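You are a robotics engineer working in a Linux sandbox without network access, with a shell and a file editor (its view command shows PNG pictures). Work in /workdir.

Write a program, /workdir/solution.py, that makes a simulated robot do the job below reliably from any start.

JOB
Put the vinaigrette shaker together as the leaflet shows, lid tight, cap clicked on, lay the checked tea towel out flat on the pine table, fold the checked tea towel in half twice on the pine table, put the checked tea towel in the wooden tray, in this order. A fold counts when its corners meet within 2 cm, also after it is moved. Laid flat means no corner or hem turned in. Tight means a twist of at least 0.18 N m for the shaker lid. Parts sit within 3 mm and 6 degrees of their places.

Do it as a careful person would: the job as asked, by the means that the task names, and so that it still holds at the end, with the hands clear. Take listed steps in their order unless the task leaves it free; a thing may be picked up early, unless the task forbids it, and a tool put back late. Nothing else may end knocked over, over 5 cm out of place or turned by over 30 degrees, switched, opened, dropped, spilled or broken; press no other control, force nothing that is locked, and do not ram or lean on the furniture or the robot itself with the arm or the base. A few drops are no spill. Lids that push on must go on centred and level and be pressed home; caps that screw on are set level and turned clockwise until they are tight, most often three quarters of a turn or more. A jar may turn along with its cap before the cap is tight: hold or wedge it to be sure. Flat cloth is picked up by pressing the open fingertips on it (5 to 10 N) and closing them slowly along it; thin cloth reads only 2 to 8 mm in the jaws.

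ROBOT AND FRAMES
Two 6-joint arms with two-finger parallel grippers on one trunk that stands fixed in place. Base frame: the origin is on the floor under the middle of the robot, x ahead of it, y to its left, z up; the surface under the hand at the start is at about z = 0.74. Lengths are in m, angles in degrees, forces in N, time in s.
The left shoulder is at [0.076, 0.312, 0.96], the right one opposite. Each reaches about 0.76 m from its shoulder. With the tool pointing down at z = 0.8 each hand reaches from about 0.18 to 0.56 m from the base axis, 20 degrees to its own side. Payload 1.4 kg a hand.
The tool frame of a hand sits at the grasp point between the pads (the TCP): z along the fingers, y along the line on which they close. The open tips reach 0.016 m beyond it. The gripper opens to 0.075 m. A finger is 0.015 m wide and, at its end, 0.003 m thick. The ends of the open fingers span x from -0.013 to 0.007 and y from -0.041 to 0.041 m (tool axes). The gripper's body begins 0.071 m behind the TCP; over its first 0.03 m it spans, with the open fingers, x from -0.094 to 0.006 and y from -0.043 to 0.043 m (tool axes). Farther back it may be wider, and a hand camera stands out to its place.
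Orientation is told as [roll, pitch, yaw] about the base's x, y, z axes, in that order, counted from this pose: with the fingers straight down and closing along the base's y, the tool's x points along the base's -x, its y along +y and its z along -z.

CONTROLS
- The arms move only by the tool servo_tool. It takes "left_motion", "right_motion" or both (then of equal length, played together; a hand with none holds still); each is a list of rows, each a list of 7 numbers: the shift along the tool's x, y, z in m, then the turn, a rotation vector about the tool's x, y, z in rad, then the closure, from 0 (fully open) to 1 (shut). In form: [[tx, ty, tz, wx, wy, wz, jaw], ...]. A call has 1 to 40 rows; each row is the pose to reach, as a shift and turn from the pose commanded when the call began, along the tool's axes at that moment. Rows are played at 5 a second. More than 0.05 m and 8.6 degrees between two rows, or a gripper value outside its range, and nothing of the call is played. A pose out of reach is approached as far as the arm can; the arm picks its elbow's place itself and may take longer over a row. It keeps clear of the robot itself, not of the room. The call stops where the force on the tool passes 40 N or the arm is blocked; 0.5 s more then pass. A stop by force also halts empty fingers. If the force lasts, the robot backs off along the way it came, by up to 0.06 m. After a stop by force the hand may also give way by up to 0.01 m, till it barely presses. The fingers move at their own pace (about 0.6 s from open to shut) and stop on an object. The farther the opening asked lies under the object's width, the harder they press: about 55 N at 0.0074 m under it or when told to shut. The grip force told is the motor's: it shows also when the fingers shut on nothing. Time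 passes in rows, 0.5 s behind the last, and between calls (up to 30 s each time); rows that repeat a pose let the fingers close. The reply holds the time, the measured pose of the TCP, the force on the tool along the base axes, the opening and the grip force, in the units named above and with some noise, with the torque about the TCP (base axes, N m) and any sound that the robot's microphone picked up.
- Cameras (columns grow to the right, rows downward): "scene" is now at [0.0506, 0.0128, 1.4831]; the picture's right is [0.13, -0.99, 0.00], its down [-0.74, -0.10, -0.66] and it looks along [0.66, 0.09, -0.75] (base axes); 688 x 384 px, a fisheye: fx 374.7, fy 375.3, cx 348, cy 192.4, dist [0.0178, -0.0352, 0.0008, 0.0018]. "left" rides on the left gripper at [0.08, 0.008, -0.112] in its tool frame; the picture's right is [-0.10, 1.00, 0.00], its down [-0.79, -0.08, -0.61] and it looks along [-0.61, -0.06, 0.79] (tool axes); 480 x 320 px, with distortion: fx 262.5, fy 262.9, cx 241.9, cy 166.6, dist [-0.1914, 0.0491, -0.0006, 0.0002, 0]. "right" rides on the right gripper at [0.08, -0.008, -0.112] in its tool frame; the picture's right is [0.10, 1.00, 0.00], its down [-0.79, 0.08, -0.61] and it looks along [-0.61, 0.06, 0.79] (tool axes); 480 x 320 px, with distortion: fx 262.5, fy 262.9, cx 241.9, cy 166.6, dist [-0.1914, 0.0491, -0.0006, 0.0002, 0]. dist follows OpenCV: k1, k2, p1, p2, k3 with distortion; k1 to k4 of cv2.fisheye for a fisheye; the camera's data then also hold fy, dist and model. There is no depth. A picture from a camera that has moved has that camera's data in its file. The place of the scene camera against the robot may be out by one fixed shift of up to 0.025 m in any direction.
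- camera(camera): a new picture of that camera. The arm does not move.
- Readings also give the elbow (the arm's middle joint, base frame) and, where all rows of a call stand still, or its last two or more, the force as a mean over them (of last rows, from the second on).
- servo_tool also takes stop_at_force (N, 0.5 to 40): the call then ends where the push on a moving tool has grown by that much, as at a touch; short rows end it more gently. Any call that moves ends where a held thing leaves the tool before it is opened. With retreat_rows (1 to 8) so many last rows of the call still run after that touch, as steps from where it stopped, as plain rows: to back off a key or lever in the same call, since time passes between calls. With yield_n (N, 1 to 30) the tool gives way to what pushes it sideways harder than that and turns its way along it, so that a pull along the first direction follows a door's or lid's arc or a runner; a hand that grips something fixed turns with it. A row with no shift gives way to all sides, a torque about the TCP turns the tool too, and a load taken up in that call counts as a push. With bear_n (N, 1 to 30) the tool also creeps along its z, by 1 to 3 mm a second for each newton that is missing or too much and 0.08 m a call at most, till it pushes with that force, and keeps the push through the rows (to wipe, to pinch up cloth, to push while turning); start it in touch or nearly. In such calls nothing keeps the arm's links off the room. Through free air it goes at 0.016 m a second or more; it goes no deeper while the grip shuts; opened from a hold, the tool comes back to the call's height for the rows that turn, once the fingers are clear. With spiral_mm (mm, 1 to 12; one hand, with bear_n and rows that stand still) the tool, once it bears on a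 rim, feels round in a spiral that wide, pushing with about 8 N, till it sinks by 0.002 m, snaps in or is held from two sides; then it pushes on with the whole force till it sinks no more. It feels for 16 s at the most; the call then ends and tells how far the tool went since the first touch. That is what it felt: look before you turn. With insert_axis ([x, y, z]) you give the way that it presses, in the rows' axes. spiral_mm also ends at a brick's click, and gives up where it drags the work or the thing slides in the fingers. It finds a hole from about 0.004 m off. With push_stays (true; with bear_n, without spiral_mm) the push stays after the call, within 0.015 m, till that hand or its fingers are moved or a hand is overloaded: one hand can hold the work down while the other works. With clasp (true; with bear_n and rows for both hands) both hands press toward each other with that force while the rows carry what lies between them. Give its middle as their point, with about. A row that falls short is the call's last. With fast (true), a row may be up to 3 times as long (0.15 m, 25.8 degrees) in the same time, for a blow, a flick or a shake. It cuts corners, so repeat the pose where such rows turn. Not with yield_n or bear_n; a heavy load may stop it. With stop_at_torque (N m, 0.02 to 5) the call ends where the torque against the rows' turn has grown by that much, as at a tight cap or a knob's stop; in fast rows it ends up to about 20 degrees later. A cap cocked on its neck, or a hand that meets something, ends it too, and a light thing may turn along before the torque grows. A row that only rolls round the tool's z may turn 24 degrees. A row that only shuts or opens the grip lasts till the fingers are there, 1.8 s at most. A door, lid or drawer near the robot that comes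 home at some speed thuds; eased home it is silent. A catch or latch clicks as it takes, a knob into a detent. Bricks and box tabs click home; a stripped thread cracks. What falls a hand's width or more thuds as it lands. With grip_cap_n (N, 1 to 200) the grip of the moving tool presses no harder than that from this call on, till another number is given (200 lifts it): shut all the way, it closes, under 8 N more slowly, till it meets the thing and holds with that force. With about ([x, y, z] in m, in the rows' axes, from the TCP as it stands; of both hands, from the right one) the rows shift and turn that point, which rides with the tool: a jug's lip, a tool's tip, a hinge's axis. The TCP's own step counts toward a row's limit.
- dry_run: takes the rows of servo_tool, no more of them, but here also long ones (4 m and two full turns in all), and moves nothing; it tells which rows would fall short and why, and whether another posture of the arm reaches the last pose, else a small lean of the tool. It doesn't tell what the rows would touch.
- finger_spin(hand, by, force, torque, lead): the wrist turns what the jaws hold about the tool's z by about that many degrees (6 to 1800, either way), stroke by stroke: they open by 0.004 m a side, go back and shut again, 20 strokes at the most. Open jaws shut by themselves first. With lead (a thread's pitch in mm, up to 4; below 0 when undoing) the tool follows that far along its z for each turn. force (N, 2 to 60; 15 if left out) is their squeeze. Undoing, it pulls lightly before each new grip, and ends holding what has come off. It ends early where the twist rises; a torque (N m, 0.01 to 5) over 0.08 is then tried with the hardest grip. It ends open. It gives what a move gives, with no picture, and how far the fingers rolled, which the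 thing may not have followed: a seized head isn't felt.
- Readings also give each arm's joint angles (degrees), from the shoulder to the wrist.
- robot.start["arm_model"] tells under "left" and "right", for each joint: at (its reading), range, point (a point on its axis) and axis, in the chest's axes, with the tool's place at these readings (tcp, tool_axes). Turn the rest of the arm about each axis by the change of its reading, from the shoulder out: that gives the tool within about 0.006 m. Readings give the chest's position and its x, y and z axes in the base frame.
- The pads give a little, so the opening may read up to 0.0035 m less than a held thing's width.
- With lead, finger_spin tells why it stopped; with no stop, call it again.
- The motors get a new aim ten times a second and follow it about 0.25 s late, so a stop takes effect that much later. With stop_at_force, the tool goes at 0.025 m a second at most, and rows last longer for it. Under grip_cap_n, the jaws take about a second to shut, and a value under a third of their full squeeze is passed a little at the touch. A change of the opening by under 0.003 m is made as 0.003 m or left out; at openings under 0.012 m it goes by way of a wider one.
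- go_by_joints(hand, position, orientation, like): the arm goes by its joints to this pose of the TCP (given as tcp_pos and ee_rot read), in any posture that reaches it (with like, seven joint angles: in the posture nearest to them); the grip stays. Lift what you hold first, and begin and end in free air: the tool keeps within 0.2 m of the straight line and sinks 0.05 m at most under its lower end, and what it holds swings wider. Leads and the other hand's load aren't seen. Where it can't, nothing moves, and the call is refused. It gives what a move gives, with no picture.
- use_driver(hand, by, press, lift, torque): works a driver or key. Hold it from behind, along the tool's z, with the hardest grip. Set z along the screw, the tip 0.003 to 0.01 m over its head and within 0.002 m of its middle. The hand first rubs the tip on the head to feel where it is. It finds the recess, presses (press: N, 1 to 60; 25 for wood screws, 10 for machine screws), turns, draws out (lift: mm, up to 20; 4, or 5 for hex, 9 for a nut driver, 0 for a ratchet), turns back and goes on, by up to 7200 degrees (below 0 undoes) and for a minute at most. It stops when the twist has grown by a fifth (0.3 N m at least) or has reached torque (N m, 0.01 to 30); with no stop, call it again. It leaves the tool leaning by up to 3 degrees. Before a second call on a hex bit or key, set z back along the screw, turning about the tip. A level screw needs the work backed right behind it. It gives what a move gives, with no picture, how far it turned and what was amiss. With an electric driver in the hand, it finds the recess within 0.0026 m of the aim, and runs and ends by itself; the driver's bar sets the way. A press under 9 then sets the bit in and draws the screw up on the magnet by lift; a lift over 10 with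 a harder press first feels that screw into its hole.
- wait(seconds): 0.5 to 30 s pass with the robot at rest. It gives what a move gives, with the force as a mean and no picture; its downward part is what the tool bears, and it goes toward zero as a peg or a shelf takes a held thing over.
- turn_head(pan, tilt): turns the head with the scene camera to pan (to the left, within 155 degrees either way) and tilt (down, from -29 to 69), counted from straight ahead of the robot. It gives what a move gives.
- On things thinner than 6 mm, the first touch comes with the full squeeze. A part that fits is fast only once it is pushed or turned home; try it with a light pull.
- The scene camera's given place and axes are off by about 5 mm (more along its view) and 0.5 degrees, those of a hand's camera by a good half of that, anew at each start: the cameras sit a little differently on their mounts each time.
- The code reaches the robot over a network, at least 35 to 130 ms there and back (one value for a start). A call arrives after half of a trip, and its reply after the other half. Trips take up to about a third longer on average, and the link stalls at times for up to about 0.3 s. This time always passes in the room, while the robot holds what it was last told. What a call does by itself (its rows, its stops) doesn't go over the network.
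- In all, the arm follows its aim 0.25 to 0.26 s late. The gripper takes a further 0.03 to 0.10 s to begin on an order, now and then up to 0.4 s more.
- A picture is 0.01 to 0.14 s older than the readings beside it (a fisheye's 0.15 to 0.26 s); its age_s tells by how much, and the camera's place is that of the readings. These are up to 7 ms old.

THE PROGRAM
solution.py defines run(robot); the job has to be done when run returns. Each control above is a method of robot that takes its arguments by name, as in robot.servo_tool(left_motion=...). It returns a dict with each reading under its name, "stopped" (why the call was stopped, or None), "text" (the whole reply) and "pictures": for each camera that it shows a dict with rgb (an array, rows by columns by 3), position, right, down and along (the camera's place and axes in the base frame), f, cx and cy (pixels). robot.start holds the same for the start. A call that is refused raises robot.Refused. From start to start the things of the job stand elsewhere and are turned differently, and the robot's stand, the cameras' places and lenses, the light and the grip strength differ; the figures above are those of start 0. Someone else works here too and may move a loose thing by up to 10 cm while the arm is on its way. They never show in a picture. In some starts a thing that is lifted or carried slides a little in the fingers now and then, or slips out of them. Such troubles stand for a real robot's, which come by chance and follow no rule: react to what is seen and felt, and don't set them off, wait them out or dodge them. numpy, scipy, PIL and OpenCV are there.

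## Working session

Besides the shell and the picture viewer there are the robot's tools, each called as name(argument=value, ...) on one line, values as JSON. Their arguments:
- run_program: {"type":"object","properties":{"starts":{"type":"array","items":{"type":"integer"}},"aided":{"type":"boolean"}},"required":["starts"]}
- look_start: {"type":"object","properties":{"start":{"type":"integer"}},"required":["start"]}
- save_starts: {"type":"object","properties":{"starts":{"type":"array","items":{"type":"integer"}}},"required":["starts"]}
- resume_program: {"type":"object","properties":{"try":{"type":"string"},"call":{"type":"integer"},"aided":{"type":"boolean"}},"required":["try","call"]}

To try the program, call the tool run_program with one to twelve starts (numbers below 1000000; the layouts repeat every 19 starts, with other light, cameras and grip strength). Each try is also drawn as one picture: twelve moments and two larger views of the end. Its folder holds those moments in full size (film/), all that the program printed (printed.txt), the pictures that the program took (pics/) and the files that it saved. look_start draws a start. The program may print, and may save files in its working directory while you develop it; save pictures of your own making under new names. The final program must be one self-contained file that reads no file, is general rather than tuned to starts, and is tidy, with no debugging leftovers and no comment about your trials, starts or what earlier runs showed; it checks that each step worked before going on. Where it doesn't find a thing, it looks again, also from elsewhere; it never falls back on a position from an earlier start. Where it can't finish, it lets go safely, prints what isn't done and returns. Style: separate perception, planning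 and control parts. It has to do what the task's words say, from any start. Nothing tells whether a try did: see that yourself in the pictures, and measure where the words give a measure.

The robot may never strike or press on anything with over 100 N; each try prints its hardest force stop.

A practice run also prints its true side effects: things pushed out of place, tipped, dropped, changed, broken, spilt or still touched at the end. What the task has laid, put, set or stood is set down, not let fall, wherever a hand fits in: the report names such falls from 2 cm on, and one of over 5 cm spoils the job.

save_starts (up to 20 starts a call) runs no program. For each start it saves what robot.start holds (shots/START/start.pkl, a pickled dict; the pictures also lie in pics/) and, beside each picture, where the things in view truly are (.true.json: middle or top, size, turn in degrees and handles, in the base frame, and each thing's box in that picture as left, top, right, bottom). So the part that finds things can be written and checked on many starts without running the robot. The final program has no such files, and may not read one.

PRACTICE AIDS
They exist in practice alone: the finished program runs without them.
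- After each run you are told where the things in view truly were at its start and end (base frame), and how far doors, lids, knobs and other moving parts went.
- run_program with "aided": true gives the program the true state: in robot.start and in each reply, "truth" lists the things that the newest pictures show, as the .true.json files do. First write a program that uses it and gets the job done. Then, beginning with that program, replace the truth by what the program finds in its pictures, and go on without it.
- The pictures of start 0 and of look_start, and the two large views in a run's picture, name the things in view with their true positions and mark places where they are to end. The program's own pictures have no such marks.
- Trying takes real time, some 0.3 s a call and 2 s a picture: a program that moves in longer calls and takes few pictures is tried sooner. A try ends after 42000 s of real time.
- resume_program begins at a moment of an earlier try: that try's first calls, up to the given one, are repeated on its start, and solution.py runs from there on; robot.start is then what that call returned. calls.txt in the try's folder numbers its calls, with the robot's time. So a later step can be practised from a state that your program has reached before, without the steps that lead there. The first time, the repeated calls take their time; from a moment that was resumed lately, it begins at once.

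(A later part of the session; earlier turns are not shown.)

```bash
cd /workdir/dev && ls -la . src && wc -l src/*.py && ls ../runs | tail -30
```

```text
.:
total 28788
drwxr-xr-x 4 agent agent     4096 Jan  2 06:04 .
drwxr-xr-x 8 agent agent     4096 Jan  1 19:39 ..
-rw-r--r-- 1 agent agent     1282 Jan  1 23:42 a.py
-rw-r--r-- 1 agent agent      575 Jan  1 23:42 b.py
-rw-r--r-- 1 agent agent     1232 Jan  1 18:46 base0.py
-rw-r--r-- 1 agent agent     3801 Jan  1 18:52 base1.py
-rw-r--r-- 1 agent agent     9576 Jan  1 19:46 base2.py
-rw-r--r-- 1 agent agent      883 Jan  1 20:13 build.py
-rw-r--r-- 1 agent agent     1549 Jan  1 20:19 c1.py
-rw-r--r-- 1 agent agent     2539 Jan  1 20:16 c2.py
-rw-r--r-- 1 agent agent      852 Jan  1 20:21 c3.py
-rw-r--r-- 1 agent agent      741 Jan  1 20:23 c4.py
-rw-r--r-- 1 agent agent      724 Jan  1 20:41 c5.py
-rw-r--r-- 1 agent agent      556 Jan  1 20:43 c6.py
-rw-r--r-- 1 agent agent     1877 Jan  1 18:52 cam.py
-rw-r--r-- 1 agent agent     2095 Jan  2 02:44 d1.py
-rw-r--r-- 1 agent agent     1105 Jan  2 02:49 d2.py
-rw-r--r-- 1 agent agent     1522 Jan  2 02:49 d3.py
-rw-r--r-- 1 agent agent     2023 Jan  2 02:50 d4.py
-rw-r--r-- 1 agent agent     1197 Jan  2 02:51 d5.py
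-rw-r--r-- 1 agent agent      740 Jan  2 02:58 d6.py
-rw-r--r-- 1 agent agent     2047 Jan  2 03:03 d7.py
-rw-r--r-- 1 agent agent      648 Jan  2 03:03 d8.py
-rw-r--r-- 1 agent agent     1122 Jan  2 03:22 d9.py
-rw-r--r-- 1 agent agent      748 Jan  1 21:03 data.py
-rw-r--r-- 1 agent agent     4937 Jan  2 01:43 dbg.py
-rw-r--r-- 1 agent agent   107596 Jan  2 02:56 dry.pkl
-rw-r--r-- 1 agent agent      473 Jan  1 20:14 ed.py
-rw-r--r-- 1 agent agent      318 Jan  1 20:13 env.py
-rw-r--r-- 1 agent agent    85232 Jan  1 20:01 err.pkl
-rw-r--r-- 1 agent agent    10159 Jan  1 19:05 err_005_start17.pkl
-rw-r--r-- 1 agent agent    10159 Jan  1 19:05 err_005_start3.pkl
-rw-r--r-- 1 agent agent     1434 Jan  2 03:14 fake.py
-rw-r--r-- 1 agent agent      567 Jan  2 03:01 fk.py
-rw-r--r-- 1 agent agent     2261 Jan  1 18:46 kin.py
-rwxr-xr-x 1 agent agent      221 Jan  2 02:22 mk.sh
-rw-r--r-- 1 agent agent     1138 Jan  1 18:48 mont.py
-rw-r--r-- 1 agent agent      532 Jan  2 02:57 o1.py
-rw-r--r-- 1 agent agent      382 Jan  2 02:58 o2.py
-rw-r--r-- 1 agent agent      461 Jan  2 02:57 o3.py
-rw-r--r-- 1 agent agent      505 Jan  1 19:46 ortho.py
-rw-r--r-- 1 agent agent 28615234 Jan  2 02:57 overviews.pkl
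-rw-r--r-- 1 agent agent      278 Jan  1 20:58 p0.py
-rw-r--r-- 1 agent agent      310 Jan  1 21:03 p1.py
-rw-r--r-- 1 agent agent      797 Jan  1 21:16 p10.py
-rw-r--r-- 1 agent agent     1852 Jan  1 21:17 p11.py
-rw-r--r-- 1 agent agent      553 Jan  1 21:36 p12.py
-rw-r--r-- 1 agent agent      676 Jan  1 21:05 p2.py
-rw-r--r-- 1 agent agent      599 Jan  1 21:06 p3.py
-rw-r--r-- 1 agent agent      597 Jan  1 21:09 p4.py
-rw-r--r-- 1 agent agent     1175 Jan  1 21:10 p5.py
-rw-r--r-- 1 agent agent      685 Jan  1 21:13 p6.py
-rw-r--r-- 1 agent agent      235 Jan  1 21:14 p7.py
-rw-r--r-- 1 agent agent      415 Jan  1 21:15 p8.py
-rw-r--r-- 1 agent agent     1246 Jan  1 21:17 p9.py
-rw-r--r-- 1 agent agent   179387 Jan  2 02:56 pairs.pkl
-rw-r--r-- 1 agent agent     1668 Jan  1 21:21 q1.py
-rw-r--r-- 1 agent agent      617 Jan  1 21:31 q2.py
-rw-r--r-- 1 agent agent      342 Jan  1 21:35 q3.py
-rw-r--r-- 1 agent agent      577 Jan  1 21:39 q4.py
-rw-r--r-- 1 agent agent      487 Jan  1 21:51 q5.py
-rw-r--r-- 1 agent agent     1088 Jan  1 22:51 q6.py
-rw-r--r-- 1 agent agent      469 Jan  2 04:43 r1.py
-rw-r--r-- 1 agent agent      675 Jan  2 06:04 r2.py
drwxr-xr-x 2 agent agent     4096 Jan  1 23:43 src
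drwxr-xr-x 2 agent agent     4096 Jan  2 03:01 src_bak_038
-rw-r--r-- 1 agent agent      821 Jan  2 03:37 t1.py
-rw-r--r-- 1 agent agent      430 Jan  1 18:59 t2.py
-rw-r--r-- 1 agent agent      922 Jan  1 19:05 t3.py
-rw-r--r-- 1 agent agent     2501 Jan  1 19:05 t4.py
-rw-r--r-- 1 agent agent      519 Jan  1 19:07 t5.py
-rw-r--r-- 1 agent agent     2501 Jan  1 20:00 t6.py
-rw-r--r-- 1 agent agent     1549 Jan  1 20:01 t7.py
-rw-r--r-- 1 agent agent     2620 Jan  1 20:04 t8.py
-rw-r--r-- 1 agent agent     1079 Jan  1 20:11 t9.py
-rwxr-xr-x 1 agent agent      608 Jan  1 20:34 tr.sh
-rw-r--r-- 1 agent agent      308 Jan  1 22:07 v1.py
-rw-r--r-- 1 agent agent     1084 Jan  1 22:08 v2.py
-rw-r--r-- 1 agent agent      853 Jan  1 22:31 v3.py
-rw-r--r-- 1 agent agent      457 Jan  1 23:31 v4.py
-rw-r--r-- 1 agent agent      838 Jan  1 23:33 v5.py
-rw-r--r-- 1 agent agent      382 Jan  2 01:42 v6.py
-rw-r--r-- 1 agent agent      366 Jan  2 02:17 v7.py
-rw-r--r-- 1 agent agent      297 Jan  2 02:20 v8.py
-rw-r--r-- 1 agent agent      722 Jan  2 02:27 v9.py
-rw-r--r-- 1 agent agent      992 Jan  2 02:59 w1.py
-rw-r--r-- 1 agent agent      839 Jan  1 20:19 x1.py
-rw-r--r-- 1 agent agent      536 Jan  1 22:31 x10.py
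-rw-r--r-- 1 agent agent     1308 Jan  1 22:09 x11.py
-rw-r--r-- 1 agent agent     1937 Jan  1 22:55 x12.py
-rw-r--r-- 1 agent agent     3254 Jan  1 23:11 x13.py
-rw-r--r-- 1 agent agent     4585 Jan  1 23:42 x14.py
-rw-r--r-- 1 agent agent     4005 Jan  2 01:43 x15.py
-rw-r--r-- 1 agent agent     1383 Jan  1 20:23 x2.py
-rw-r--r-- 1 agent agent     3193 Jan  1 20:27 x3.py
-rw-r--r-- 1 agent agent     1176 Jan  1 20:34 x4.py
-rw-r--r-- 1 agent agent      392 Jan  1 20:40 x5.py
-rw-r--r-- 1 agent agent      708 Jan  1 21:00 x6.py
-rw-r--r-- 1 agent agent     1136 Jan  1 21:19 x7.py
-rw-r--r-- 1 agent agent      636 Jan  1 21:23 x8.py
-rw-r--r-- 1 agent agent     1098 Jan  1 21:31 x9.py
-rw-r--r-- 1 agent agent     1589 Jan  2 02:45 xd.py
-rw-r--r-- 1 agent agent     3816 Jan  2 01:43 xf.py
-rw-r--r-- 1 agent agent     3398 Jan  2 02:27 xg.py
-rw-r--r-- 1 agent agent     3907 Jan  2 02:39 xh.py
-rw-r--r-- 1 agent agent     4003 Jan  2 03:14 xi.py
-rw-r--r-- 1 agent agent     3230 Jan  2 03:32 xj.py
-rw-r--r-- 1 agent agent    13818 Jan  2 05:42 xk.py
-rw-r--r-- 1 agent agent     8435 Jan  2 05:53 xl.py

src:
total 144
drwxr-xr-x 2 agent agent  4096 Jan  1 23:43 .
drwxr-xr-x 4 agent agent  4096 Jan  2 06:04 ..
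-rw-r--r-- 1 agent agent  7519 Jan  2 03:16 10_geometry.py
-rw-r--r-- 1 agent agent 11762 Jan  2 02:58 20_view.py
-rw-r--r-- 1 agent agent  4950 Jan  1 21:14 22_calibration.py
-rw-r--r-- 1 agent agent  3604 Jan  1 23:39 23_layout.py
-rw-r--r-- 1 agent agent 16992 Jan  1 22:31 24_parts.py
-rw-r--r-- 1 agent agent  8834 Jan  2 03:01 26_cloth.py
-rw-r--r-- 1 agent agent 13588 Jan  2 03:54 30_planning.py
-rw-r--r-- 1 agent agent  5423 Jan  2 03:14 32_cloth_planning.py
-rw-r--r-- 1 agent agent 12313 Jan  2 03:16 40_control.py
-rw-r--r-- 1 agent agent  1749 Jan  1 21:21 50_job.py
-rw-r--r-- 1 agent agent 16048 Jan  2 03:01 52_shaker.py
-rw-r--r-- 1 agent agent 10574 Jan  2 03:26 60_towel.py
   214 src/10_geometry.py
   256 src/20_view.py
   104 src/22_calibration.py
    69 src/23_layout.py
   364 src/24_parts.py
   178 src/26_cloth.py
   304 src/30_planning.py
   106 src/32_cloth_planning.py
   255 src/40_control.py
    37 src/50_job.py
   343 src/52_shaker.py
   204 src/60_towel.py
  2434 total
034_start62
035_start62
036_start62
037_start62
038_start62
039_start62
040_start62
041_start62
042_start62
043_start62
044_start62
045_start62
046_start62
047_start62
048_start62
049_start62
050_start62
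051_start62
052_start62
053_start62
054_start62
055_start62
056_start62
057_start62
058_start62
059_start62
060_start62
061_start62
062_start62
063_start62
```

```bash
cd /workdir/dev && cat src/10_geometry.py src/20_view.py
```

```text
"""Assembles the vinaigrette shaker, then lays out, folds and puts away the tea towel.

The file has five parts: geometry, perception (pictures to things), planning (things to
poses), control (poses to calls on the robot) and the job itself. Lengths are in metres,
angles in degrees, and poses are true ones: the readings are corrected by a calibration
that the robot makes at the start.
"""
import contextlib
import functools
import itertools
import math
import re
from dataclasses import dataclass, replace

import cv2
import numpy as np
from scipy import ndimage
from scipy.spatial import cKDTree
from scipy.spatial.transform import Rotation

TABLE = 0.74
UP = np.array([0.0, 0.0, 1.0])


class Trouble(Exception):
    """A step of the job did not work out."""


class Dropped(Trouble):
    """What a hand held has left it."""


# ======================================================================================
# Geometry
# ======================================================================================

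def vec(*parts):
    return np.hstack(parts).astype(float)


def norm(v):
    return np.linalg.norm(v, axis=-1)


def unit(v):
    return v / np.maximum(norm(v), 1e-12)[..., None]


def heading(angle):
    """The level unit vector at this angle from the base's x."""
    return vec(math.cos(math.radians(angle)), math.sin(math.radians(angle)), 0)


def bearing(v):
    return math.degrees(math.atan2(v[1], v[0]))


def wrap(angle, period=360):
    return (angle + period / 2) % period - period / 2


def angle_between(a, b):
    return math.degrees(math.acos(np.clip(unit(a) @ unit(b), -1, 1)))


def at_height(point, z):
    return vec(point[0], point[1], z)


def rotation(rotvec):
    """The matrix of a rotation vector given in degrees."""
    return cv2.Rodrigues(np.radians(np.asarray(rotvec, float)))[0]


def rotvec_of(matrix):
    return Rotation.from_matrix(matrix).as_rotvec(degrees=True)


def rotation_between(a, b):
    return rotation(unit(np.cross(a, b)) * angle_between(a, b))


def cross2(a, b):
    return a[..., 0] * b[..., 1] - a[..., 1] * b[..., 0]


FINGERS_DOWN = np.diag([-1.0, 1.0, -1.0])


def tool_axes(yaw, lean=0.0, toward=None):
    """Fingers down, turned by yaw, then their tips leant toward a bearing (yaw if none)."""
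    side = np.cross(heading(yaw if toward is None else toward), UP)
    return rotation(side * lean) @ rotation(UP * yaw) @ FINGERS_DOWN


@dataclass
class Pose:
    p: np.ndarray
    R: np.ndarray

    def shifted(self, shift):
        return Pose(self.p + shift, self.R)

    def raised(self, height):
        return self.shifted(UP * height)

    def backed(self, distance):
        return self.shifted(-self.R[:, 2] * distance)

    def turned(self, turn, about):
        return Pose(about + turn @ (self.p - about), turn @ self.R)

    def toward(self, other, share):
        return Pose(self.p + (other.p - self.p) * share,
                    self.R @ rotation(rotvec_of(self.R.T @ other.R) * share))

    def to_base(self, points):
        return self.p + points @ self.R.T

    def to_local(self, points):
        return (points - self.p) @ self.R

    def then(self, local):
        return Pose(self.to_base(local.p), self.R @ local.R)

    def inverse(self):
        return Pose(-self.p @ self.R, self.R.T)


class Chain:
    """The kinematics of one arm, with its joints' stiffness and friction."""

    LOW = np.array([-148.0, -88, 35, -88, -88, -118])
    HIGH = np.array([148.0, 118, 175, 88, 88, 118])
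    AXES = np.array([[0.0, 0, 1], [0, 1, 0], [0, 1, 0], [0, 1, 0], [0, 0, 1], [1, 0, 0]])
    LINKS = np.array([[0.02, 0, 0], [0, 0, 0.264], [0.245, 0, 0.06], [0.074, 0, 0], [0, 0, 0],
                      [0.1663, 0, -0.044]])
    ZERO = np.array([0.0, 0, 90, 0, 0, 0])
    FLANGE = np.array([[0.0, 0, 1], [0, 1, 0], [-1, 0, 0]])
    STIFFNESS = np.radians([80.0, 75, 80, 14, 10, 10])
    HAND_BALLS = np.array([[-0.044, 0, -0.125], [-0.044, 0, -0.085], [-0.035, 0, -0.045], [-0.015, 0, -0.005],
                           [0.08, 0, -0.112]])
    RADII = vec([0.06] * 2, [0.046] * 5, [0.065] * 3, 0.035, 0.055, 0.048, 0.04, 0.025, 0.025)

    def __init__(self, side):
        self.base = vec(0.06, 0.3 * side, 0.96)

    def frames(self, q):
        """The tool's pose, and a point on each joint's axis with that axis."""
        p, R, points, axes = self.base, np.eye(3), [], []
        for axis, angle, link in zip(self.AXES, q - self.ZERO, self.LINKS):
            points.append(p)
            axes.append(R @ axis)
            R = R @ rotation(axis * angle)
            p = p + R @ link
        return Pose(p, R @ self.FLANGE), np.array(points), np.array(axes)

    def forward(self, q):
        return self.frames(q)[0]

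    def balls(self, q):
        """The centres of the balls, of RADII, that enclose forearm, wrist and hand."""
        pose, points, axes = self.frames(q)
        return np.vstack([np.linspace(points[2], points[3], 8)[:7], np.linspace(points[3], points[4], 3),
                          points[4] + 0.07 * axes[4], pose.to_base(self.HAND_BALLS)])

    def inverse(self, pose):
        """The joint angles for a pose, or None where it is too far away."""
        wrist = pose.p - pose.R @ vec(0.044, 0, 0.1663) - self.base
        pan = bearing(wrist)
        local = rotation(-UP * pan) @ pose.R
        yaw = math.asin(min(max(local[1, 2], -1), 1))
        pitch = math.atan2(-local[2, 2], local[0, 2])
        hand = rotation((0, math.degrees(pitch), 0)) @ rotation(UP * math.degrees(yaw))
        rest = hand.T @ local @ self.FLANGE.T
        out = math.hypot(wrist[0], wrist[1]) - 0.02 - 0.074 * math.cos(pitch)
        up = wrist[2] + 0.074 * math.sin(pitch)
        upper, fore = 0.264, math.hypot(0.245, 0.06)
        cosine = (out * out + up * up - upper * upper - fore * fore) / (2 * upper * fore)
        if abs(cosine) > 1:
            return None
        bend = math.acos(cosine)
        shoulder = math.atan2(out, up) - math.atan2(fore * math.sin(bend), upper + fore * cosine)
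        elbow = bend + math.atan2(0.06, 0.245)
        return np.degrees([math.radians(pan), shoulder, elbow, pitch - shoulder - elbow + math.pi / 2,
                           yaw, math.atan2(rest[2, 1], rest[1, 1])])

    def true_pose(self, q, errors):
        """Where the tool is at a reading, given six joint offsets and the base's shift (mm)."""
        return self.forward(q + errors[:6] + self._sag(q)).shifted(errors[6:9] / 1000)

    def reading_for(self, pose, errors):
        q = self.inverse(pose.shifted(-errors[6:9] / 1000))
        return None if q is None else q - errors[:6] - self._sag(q - errors[:6])

    @staticmethod
    def _sag(q):
        """The wrist droops as the hand is held out."""
        return vec(0, 0, 0, 0.65 * math.sin(math.radians(q[1] + q[2] + q[3])), 0, 0)

    def margin(self, q):
        return -99.0 if q is None else min((q - self.LOW).min(), (self.HIGH - q).min())

    def deflection(self, q, force):
        """How far the joints' aims have to lead for the tool to push with this force."""
        pose, points, axes = self.frames(q)
        return np.cross(axes, pose.p - points) @ force / self.STIFFNESS

    def play(self, q):
        """How far each joint trails its aim by friction. The shoulder's grows with its load."""
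        pose, points, axes = self.frames(q)
        lever = np.cross(points[[2, 3, 5]] - points[1], -UP) @ axes[1]
        load = abs(lever @ (10.8, 7.1, 13.0))
        return vec(0.42, 0.33 + 0.11 * load, 0.88, 0.85, 0.7, 0.8)


# ======================================================================================
# Perception
# ======================================================================================

def camera_pose(picture):
    """The camera's pose as the robot reports it."""
    u, _, v = np.linalg.svd(np.array([picture["right"], picture["down"], picture["along"]], float).T)
    return Pose(vec(picture["position"]), u @ v)


def corrected(pose, error):
    """A camera's pose after a shift (mm) and a turn about its own axes (degrees)."""
    return Pose(pose.p + error[:3] / 1000, pose.R @ rotation(error[3:]))


class View:
    """A picture with its camera. One from a hand also knows that hand's joints and pose."""

    def __init__(self, picture, pose, q=None, hand=None):
        self.rgb = np.asarray(picture["rgb"])
        self.pose, self.rated_pose, self.q, self.hand = pose, camera_pose(picture), q, hand
        self.focal = vec(picture["f"], picture["fy"])
        self.centre = vec(picture["cx"], picture["cy"])
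        self.dist = vec(picture["dist"])
        self.fisheye = picture["model"] == "fisheye"
        trace_view(self)  #DBG

    def smooth(self, sigma=0.7):
        return cv2.GaussianBlur(self.rgb.astype(np.float32), (0, 0), sigma)

    def project(self, points, pose=None):
        """The pixels of points; those far outside the field of view land off the picture."""
        x, y, z = np.moveaxis((pose or self.pose).to_local(np.asarray(points, float)), -1, 0)
        k, off_axis = self.dist, np.hypot(x, y)
        if self.fisheye:
            angle = np.arctan2(off_axis, z)
            a2 = angle * angle
            scale = angle * (1 + a2 * (k[0] + a2 * (k[1] + a2 * (k[2] + a2 * k[3])))) / np.maximum(off_axis, 1e-9)
            return np.stack([x * scale, y * scale], -1) * self.focal + self.centre
        depth = np.maximum(z, off_axis / 2 + 1e-6)
        x, y = x / depth, y / depth
        r2 = x * x + y * y
        scale = 1 + r2 * (k[0] + r2 * (k[1] + r2 * k[4]))
        return np.stack([x * scale + 2 * k[2] * x * y + k[3] * (r2 + 2 * x * x),
                         y * scale + 2 * k[3] * x * y + k[2] * (r2 + 2 * y * y)], -1) * self.focal + self.centre

    def rays(self, pixels):
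        pixels = np.ascontiguousarray(pixels, float)
        matrix = np.array([[self.focal[0], 0, self.centre[0]], [0, self.focal[1], self.centre[1]], [0, 0, 1]])
        flat = pixels.reshape(-1, 1, 2)
        if self.fisheye:
            plane = cv2.fisheye.undistortPoints(flat, matrix, self.dist)
        else:
            plane = cv2.undistortPointsIter(flat, matrix, self.dist, None, None, (3, 30, 1e-8))
        rays = unit(np.c_[plane.reshape(-1, 2), np.ones(len(flat))]) @ self.pose.R.T
        return rays.reshape(pixels.shape[:-1] + (3,))

    def on_level(self, pixels, z):
        rays = self.rays(pixels)
        return self.pose.p + rays * ((z - self.pose.p[2]) / np.minimum(rays[..., 2], -0.02))[..., None]

    def shows(self, pixels, border=2):
        height, width = self.rgb.shape[:2]
        return ((pixels >= border) & (pixels <= (width - 1 - border, height - 1 - border))).all(-1)

    def from_above(self, image, grid, z=TABLE):
        """An image of this view, resampled onto a level grid; zero where it shows nothing."""
        pixels = self.project(grid.points(z)).astype(np.float32)
        return cv2.remap(image, pixels[..., 0], pixels[..., 1], cv2.INTER_LINEAR)


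@dataclass
class Grid:
    """A map of a part of the table: rows run along x, columns along y."""
    x: tuple
    y: tuple
    cell: float

    @property
    def shape(self):
        return tuple(round((high - low) / self.cell) for low, high in (self.x, self.y))

    def points(self, z):
        xs, ys = (low + np.arange(count) * self.cell for (low, _), count in zip((self.x, self.y), self.shape))
        return np.stack(np.broadcast_arrays(xs[:, None], ys[None, :], z), -1)

    def place(self, cells):
        return np.asarray(cells) * self.cell + (self.x[0], self.y[0])

    def cells(self, places):
        return (np.asarray(places)[..., :2] - (self.x[0], self.y[0])) / self.cell


WORKTOP = Grid((0.16, 0.80), (-0.76, 0.66), 0.004)


def sample(image, pixels):
    return ndimage.map_coordinates(image, [pixels[..., 1], pixels[..., 0]], order=1, mode="nearest")


def disc(radius):
    return cv2.getStructuringElement(cv2.MORPH_ELLIPSE, (2 * radius + 1, 2 * radius + 1))


def grown(mask, radius):
    """A mask grown by so many pixels, or shrunk if the radius is negative."""
    operation = cv2.dilate if radius > 0 else cv2.erode
    return operation(mask.astype(np.uint8), disc(abs(radius))) > 0


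class Colours:
    """Colour cues of a view, taken against the pine so that light and colour cast drop out."""

    def __init__(self, view):
        self.image = view.smooth()
        logs = np.log(self.image + 3)
        blue, green = logs[..., 2] - logs[..., 0], logs[..., 1] - logs[..., 0]
        top = self.image.max(2)
        pine = (blue < -0.55) & (green > 0.55 * blue) & (green < -0.05) & (top > 40)
        pine &= top > 0.75 * np.median(top[pine]) if pine.any() else pine
        if pine.sum() < 200:
            self.pine, pine_blue, pine_green = np.percentile(top, 70), -0.95, -0.33
        else:
            self.pine, pine_blue, pine_green = (np.median(cue[pine]) for cue in (top, blue, green))
        self.brightness = top / self.pine
        self.blue, self.green = blue - pine_blue, green - pine_green
        self.dark = self.brightness < 0.3
        self.pale = np.clip(self.blue / 0.8, 0, 1)
        self.dim = (math.log(self.pine) + pine_green - logs[..., 1]) / 0.5
        self.red = 0.33 * self.blue - self.green
        self.cloth = (self.blue - self.green) / 0.42


def steepest_fall(image, pixels, normals, reach):
    """Where along each normal an image falls most steeply: the offsets and the falls."""
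    offsets = np.arange(-reach - 2, reach + 2.01, 0.5)
    profiles = sample(image, pixels[:, None] + normals[:, None] * offsets[:, None])
    falls = profiles[:, :-6] - profiles[:, 6:]
    middles = offsets[3:-3]
    best = np.argmax(falls * (1 - 0.3 * (middles / (reach + 1)) ** 2), axis=1)
    near = np.clip(best[:, None] + np.arange(-1, 7), 0, len(offsets) - 2)
    weights = np.take_along_axis(np.maximum(-np.diff(profiles), 0), near, 1) ** 2 + 1e-12
    return (weights * (offsets[near] + 0.25)).sum(1) / weights.sum(1), falls[np.arange(len(best)), best]


def robust_fit(misses, priors, x, spread, scale, weight=1.0):
    """One linearised least-squares step in which misses well over `scale` count for little."""
    def linearised(function):
        value = function(x)
        return value, np.array([(function(x + step) - value) / 0.01 for step in np.diag(0.01 * spread)]).T

    (miss, slope), (prior, prior_slope) = linearised(misses), linearised(priors)
    step = np.zeros(len(x))
    for _ in range(12):
        weights = (weight / scale) ** 2 / (1 + ((miss + slope @ step) / scale) ** 2)
        step = -np.linalg.solve(slope.T * weights @ slope + prior_slope.T @ prior_slope,
                                slope.T * weights @ miss + prior_slope.T @ prior)
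    return x + step * spread


@dataclass
class Slab:
    """A rectangular thing on the table; yaw is the bearing of its length."""
    centre: np.ndarray
    yaw: float
    size: tuple

    @property
    def axes(self):
        return np.array([heading(self.yaw)[:2], heading(self.yaw + 90)[:2]])

    def at(self, along, across, z=TABLE):
        """The point that lies so far from the centre, along the length and to the left of it."""
        return vec(self.centre + (along, across) @ self.axes, z)

    def corners(self):
        return self.centre + np.array([[-1, -1], [1, -1], [1, 1], [-1, 1]]) * self.size / 2 @ self.axes

    def distance(self, points):
        """The level distance of points from the outline, negative inside."""
        beyond = abs((np.asarray(points)[..., :2] - self.centre) @ self.axes.T) - np.divide(self.size, 2)
        return norm(np.maximum(beyond, 0)) + np.minimum(beyond.max(-1), 0)

    def outline(self, spacing, inset=0.0):
        """Points along the four sides, less an inset at the corners, with their outward normals."""
        corners, points, normals = self.corners(), [], []
        for a, b in zip(corners, np.roll(corners, -1, 0)):
            along = unit(b - a)
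            steps = np.linspace(inset, norm(b - a) - inset, int(norm(b - a) / spacing + 0.01))
            points.append(a + steps[:, None] * along)
            normals.append(np.tile((along[1], -along[0]), (len(steps), 1)))
        return np.vstack(points), np.vstack(normals)


def best_rectangle(inside, around, grid, size, yaws):
    """The rectangle that is best filled by one map and ringed by another, with its score."""
    span = int(norm(vec(size)) / 2 / grid.cell) + 6
    offsets = (np.indices((2 * span + 1,) * 2).transpose(1, 2, 0) - span) * grid.cell
    best = (-np.inf, None)
    for yaw in yaws:
        distance = Slab(np.zeros(2), yaw, size).distance(offsets)
        score = 0
        for image, zone in ((inside, (distance < 0) & (distance > -0.03)), (around, (distance > 0) & (distance < 0.016))):
            score = score + cv2.filter2D(image.astype(np.float32), -1, (zone / zone.sum()).astype(np.float32),
                                         borderType=cv2.BORDER_CONSTANT)
        cell = np.unravel_index(score.argmax(), score.shape)
        if score[cell] / 2 > best[0]:
            best = (score[cell] / 2, Slab(grid.place(cell), float(yaw), size))
    return best


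BOARD_SIZE, BOARD_HEIGHT = (0.24, 0.17), 0.007
TRAY_SIZE, TRAY_HEIGHT, TRAY_FLOOR = (0.305, 0.235), 0.03, 0.005


def find_board(view):
    """The white prep board, roughly, or None."""
    colours = Colours(view)
    lit = view.from_above((~colours.dark).astype(np.float32), WORKTOP, TABLE + 0.005)
    pale = view.from_above(colours.pale, WORKTOP, TABLE + 0.005)
    score, board = best_rectangle(lit * (pale > 0.6), lit * (pale < 0.4), WORKTOP, BOARD_SIZE, range(-90, 90, 3))
    return board if score > 0.7 else None


def find_tray(view):
    """The tray, which is darker and redder than the pine, roughly, or None."""
    colours = Colours(view)
    wood, redder, dark, dim = (view.from_above(image.astype(np.float32), WORKTOP, TABLE + TRAY_HEIGHT / 2) for image in (
        colours.cloth < 0.55, colours.red - 0.13 * np.minimum(colours.blue, 0) > 0.032, colours.dark, colours.dim))
    floor = grown(grown(wood * redder > 0.5, -2), 3)
    tray = wood * np.maximum(np.clip(dim - 0.4, 0, 1) * (0.5 + 0.5 * grown(floor, 4)), floor)
    hidden = grown(grown(dark > 0.5, -3), 4)
    score, tray = best_rectangle(np.where(hidden, 0.8, tray), np.where(hidden, 0.6, 1 - tray), WORKTOP, TRAY_SIZE,
                                 range(-90, 90, 2))
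    trace("tray", score)  #DBG
    return tray if score > 0.62 else None


def fingertip_pixels(view, mount):
    """The pixels of the two open fingers' ends, seen dark against whatever lies behind them."""
    brightness, found = view.smooth().max(2), []
    for u, v in view.project(FINGER_ENDS, mount).astype(int):
        window = cv2.resize(brightness[v - 28:v + 28, u - 28:u + 28], None, fx=4, fy=4)
        finger = window < (np.percentile(window, 3) + np.percentile(window[:56], 30)) / 2
        labels, count = ndimage.label(finger)
        if not count:
            return np.full((2, 2), np.nan)
        rows, columns = np.nonzero(labels == 1 + np.argmax(np.bincount(labels.ravel())[1:]))
        end = rows < rows.min() + 8
        found.append(vec(u - 28.5 + (columns[end].mean() + 0.5) / 4, v - 28.5 + rows.min() / 4))
    return np.array(found)


FINGER_ENDS = np.array([[0.007, -0.039, 0.016], [0.007, 0.039, 0.016]])
```

```bash
cd /workdir/dev && cat src/26_cloth.py
```

```text
CLOTH = Grid((0.15, 0.72), (-0.76, 0.5), 0.002)
CLOTH_LEVEL = TABLE + 0.002
CHECK = 0.04


@dataclass
class Corner:
    """A corner of the cloth's outline: its tip, its bisector and the angle between its sides."""
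    tip: np.ndarray
    inward: np.ndarray
    angle: float = 90


def contour_of(mask, grid):
    """The outline of a mask, anticlockwise, with a point every millimetre."""
    contours, _ = cv2.findContours(mask.astype(np.uint8), cv2.RETR_EXTERNAL, cv2.CHAIN_APPROX_NONE)
    if not contours or cv2.contourArea(max(contours, key=len)) * grid.cell ** 2 < 4e-4:
        return np.zeros((0, 2))
    points = ndimage.gaussian_filter1d(grid.place(max(contours, key=len)[:, 0, ::-1]), 1.2, axis=0, mode="wrap")
    points = np.vstack([points, points[:1]])
    marks = np.r_[0, np.cumsum(norm(np.diff(points, axis=0)))]
    points = np.array([np.interp(np.arange(0, marks[-1], 0.001), marks, column) for column in points.T]).T
    return points if cross2(points, np.roll(points, -1, 0)).sum() > 0 else points[::-1]


def line_through(points):
    """A point on the line that fits the points best, and its direction from first to last."""
    way = np.linalg.svd(points - points.mean(0), full_matrices=False)[2][0]
    return points.mean(0), way * np.sign(way @ (points[-1] - points[0]))


def corners_of(contour, reach=35, bluntest=135):
    """The jutting corners of a contour, judged by `reach` millimetres of each side."""
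    if len(contour) < 3 * reach:
        return []
    back, ahead = (unit(np.roll(contour, shift, 0) - contour) for shift in (reach, -reach))
    angles = np.degrees(np.arctan2(cross2(ahead, back), (ahead * back).sum(1))) % 360
    corners = []
    for index in np.flatnonzero((angles == ndimage.minimum_filter1d(angles, reach + 1, mode="wrap")) & (angles < bluntest)):
        (a, u), (b, v) = (line_through(contour.take(index + way * np.arange(6, reach + 1), 0, mode="wrap"))
                          for way in (1, -1))
        tip = a + u * cross2(b - a, v) / max(cross2(u, v), 1e-6)
        if norm(tip - contour[index]) > 0.008:
            tip, u, v = contour[index], ahead[index], back[index]
        corners.append(Corner(vec(tip, TABLE), vec(unit(u + v), 0), angle_between(u, v)))
    return corners


def checks_in(red, mask, grid):
    """The middles of the red squares in which the towel's stripes cross."""
    red = ndimage.gaussian_filter(red, 0.0028 / grid.cell)
    peaks = np.argwhere((red == ndimage.maximum_filter(red, round(0.016 / grid.cell) | 1)) & mask & (red > 0.2))
    peaks = peaks[((peaks > 0) & (peaks < np.array(red.shape) - 1)).all(1)]
    if not len(peaks):
        return np.zeros((0, 2))
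    peaks = peaks[red[tuple(peaks.T)] > 0.62 * np.percentile(red[tuple(peaks.T)], 80)]
    middle = red[tuple(peaks.T)]
    sides = np.array([[red[tuple((peaks + way * step).T)] for step in np.eye(2, dtype=int)] for way in (-1, 1)])
    return grid.place(peaks + ((sides[1] - sides[0]) / np.maximum(4 * middle - 2 * sides.sum(0), 1e-6)).T)


class Weave:
    """A run of checks that belong to one unbroken piece of the cloth, grown from one of them.

    `weft` holds their places on the cloth itself and `points` those on the table.
    """

    def __init__(self, checks, seed, yaw, slack=0.007):
        self.weft, self.points = np.zeros((0, 2)), np.zeros((0, 2))
        if not len(checks):
            return
        tree, self.axes = cKDTree(checks), np.array([heading(yaw)[:2], heading(yaw + 90)[:2]])
        taken = {(0, 0): tree.query(seed[:2])[1]}
        while len(taken) > len(self.points):
            self.weft, self.points = CHECK * np.array(list(taken)), checks[list(taken.values())]
            for cell in sorted({(i + a, j + b) for i, j in taken for a, b in ((1, 0), (-1, 0), (0, 1), (0, -1))} - set(taken)):
                miss, index = tree.query(self.place(CHECK * vec(cell)))
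                if miss < slack and index not in taken.values():
                    taken[cell] = index

    def _near(self, spot):
        """The affine map from the cloth to the table that holds about a spot on the cloth."""
        offsets = self.weft - spot
        weights = 1 / (1 + (norm(offsets) / 0.05) ** 4)
        design = np.c_[offsets, np.ones(len(offsets))]
        stiff = np.diag([1, 1, 0]) * 2e-4 * weights.max()
        return np.linalg.solve(design.T * weights @ design + stiff,
                               design.T * weights @ self.points + stiff[:, :2] @ self.axes)

    def place(self, spot):
        """Where a spot of the cloth lies on the table."""
        return self._near(spot)[2]

    def spot(self, place):
        """Which spot of the cloth lies at a place on the table."""
        spot = self.weft[np.argmin(norm(self.points - place[:2]))]
        for _ in range(2):
            local = self._near(spot)
            spot = spot + np.linalg.solve(local[:2].T, place[:2] - local[2])
        return spot


class Cloth:
    """The towel as one view shows it, taken to lie on the table."""

    def __init__(self, view, layout, grid=CLOTH):
        colours = Colours(view)
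        self.grid, self.mask = grid, layout.towel(view, grid)
        self.contour = contour_of(self.mask, grid)
        self.area = self.mask.sum() * grid.cell ** 2
        self.checks = checks_in(view.from_above(colours.red, grid, CLOTH_LEVEL), self.mask, grid)
        shown = view.from_above((~colours.dark).astype(np.float32), grid) > 0.9
        shown[[0, -1]] = shown[:, [0, -1]] = False
        shown = grown(shown, -round(0.01 / grid.cell))
        self.corners = [corner for corner in corners_of(self.contour)
                        if ndimage.map_coordinates(shown, grid.cells(corner.tip)[:, None], order=0)[0]]

    def corner_near(self, guess, within):
        """The corner that is most like an expected one, or None."""
        return best((norm(corner.tip - guess.tip) + angle_between(corner.inward, guess.inward) / 3000, corner)
                    for corner in self.corners
                    if norm(corner.tip - guess.tip) < within and angle_between(corner.inward, guess.inward) < 60)

    def tip_toward(self, way, near=None, within=1.0):
        """The part of the outline that juts out farthest this way, or None."""
        points = self.contour if near is None else self.contour[norm(self.contour - near[:2]) < within]
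        if not len(points):
            return None
        tip = vec(points[np.argmax(points @ way[:2])], TABLE)
        cells = self.grid.points(TABLE)[self.mask]
        return Corner(tip, unit(cells[norm(cells - tip) < 0.035].mean(0) - tip))

    def weave_at(self, corner, slack=0.007):
        """The checks that run on from a corner, along its sides."""
        return Weave(self.checks, corner.tip + 0.035 * corner.inward, bearing(corner.inward) - 45, slack)


def weave_yaw(checks, about):
    """The bearing of the stripes that run nearest to the bearing `about`."""
    pairs = cKDTree(checks).query_pairs(1.15 * CHECK, output_type="ndarray")
    steps = (checks[pairs[:, 1]] - checks[pairs[:, 0]]) @ (1, 1j)
    return about + wrap(np.angle((steps ** 4).sum(), deg=True) / 4 - about, 90)


class Sheet:
    """Cloth that lies as a rectangle, open or folded, measured on the weave of its top layer."""

    def __init__(self, cloth, yaw):
        if len(cloth.checks) < 9:
            raise Trouble("the towel's checks do not show")
        self.cloth, self.yaw = cloth, weave_yaw(cloth.checks, yaw)
        self.weave = Weave(cloth.checks, cloth.checks.mean(0), self.yaw)
        rim = np.array([self.weave.spot(point) for point in cloth.contour[::3]])
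        low, high = np.percentile(rim, (4, 96), axis=0)
        shares = (2 * rim - low - high) / (high - low)
        low, high = np.array([[np.median(rim[side * shares[:, axis] >= abs(shares).max(1), axis]) for axis in (0, 1)]
                              for side in (-1, 1)])
        self.middle, self.size = (low + high) / 2, high - low
        self.rim = rim - self.middle

    def at(self, along, across):
        """Where the spot lies that is so far from the middle, along the stripes of `yaw` and to their left."""
        return vec(self.weave.place(self.middle + (along, across)), TABLE)

    def seen_again(self, point, cloth):
        """Where a point of the sheet lies in a closer view of the cloth, or None if that view differs."""
        near = self.weave.points[norm(self.weave.points - point[:2]) < 0.075]
        if min(len(near), len(cloth.checks)) < 3:
            return None
        shifts = cloth.checks[cKDTree(cloth.checks).query(near)[1]] - near
        alike = shifts[norm(shifts - np.median(shifts, axis=0)) < 0.004]
        return point + vec(alike.mean(0), 0) if len(alike) >= 3 else None


def patch(point, reach=0.1):
    return Grid((point[0] - reach, point[0] + reach), (point[1] - reach, point[1] + reach), 0.001)
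```

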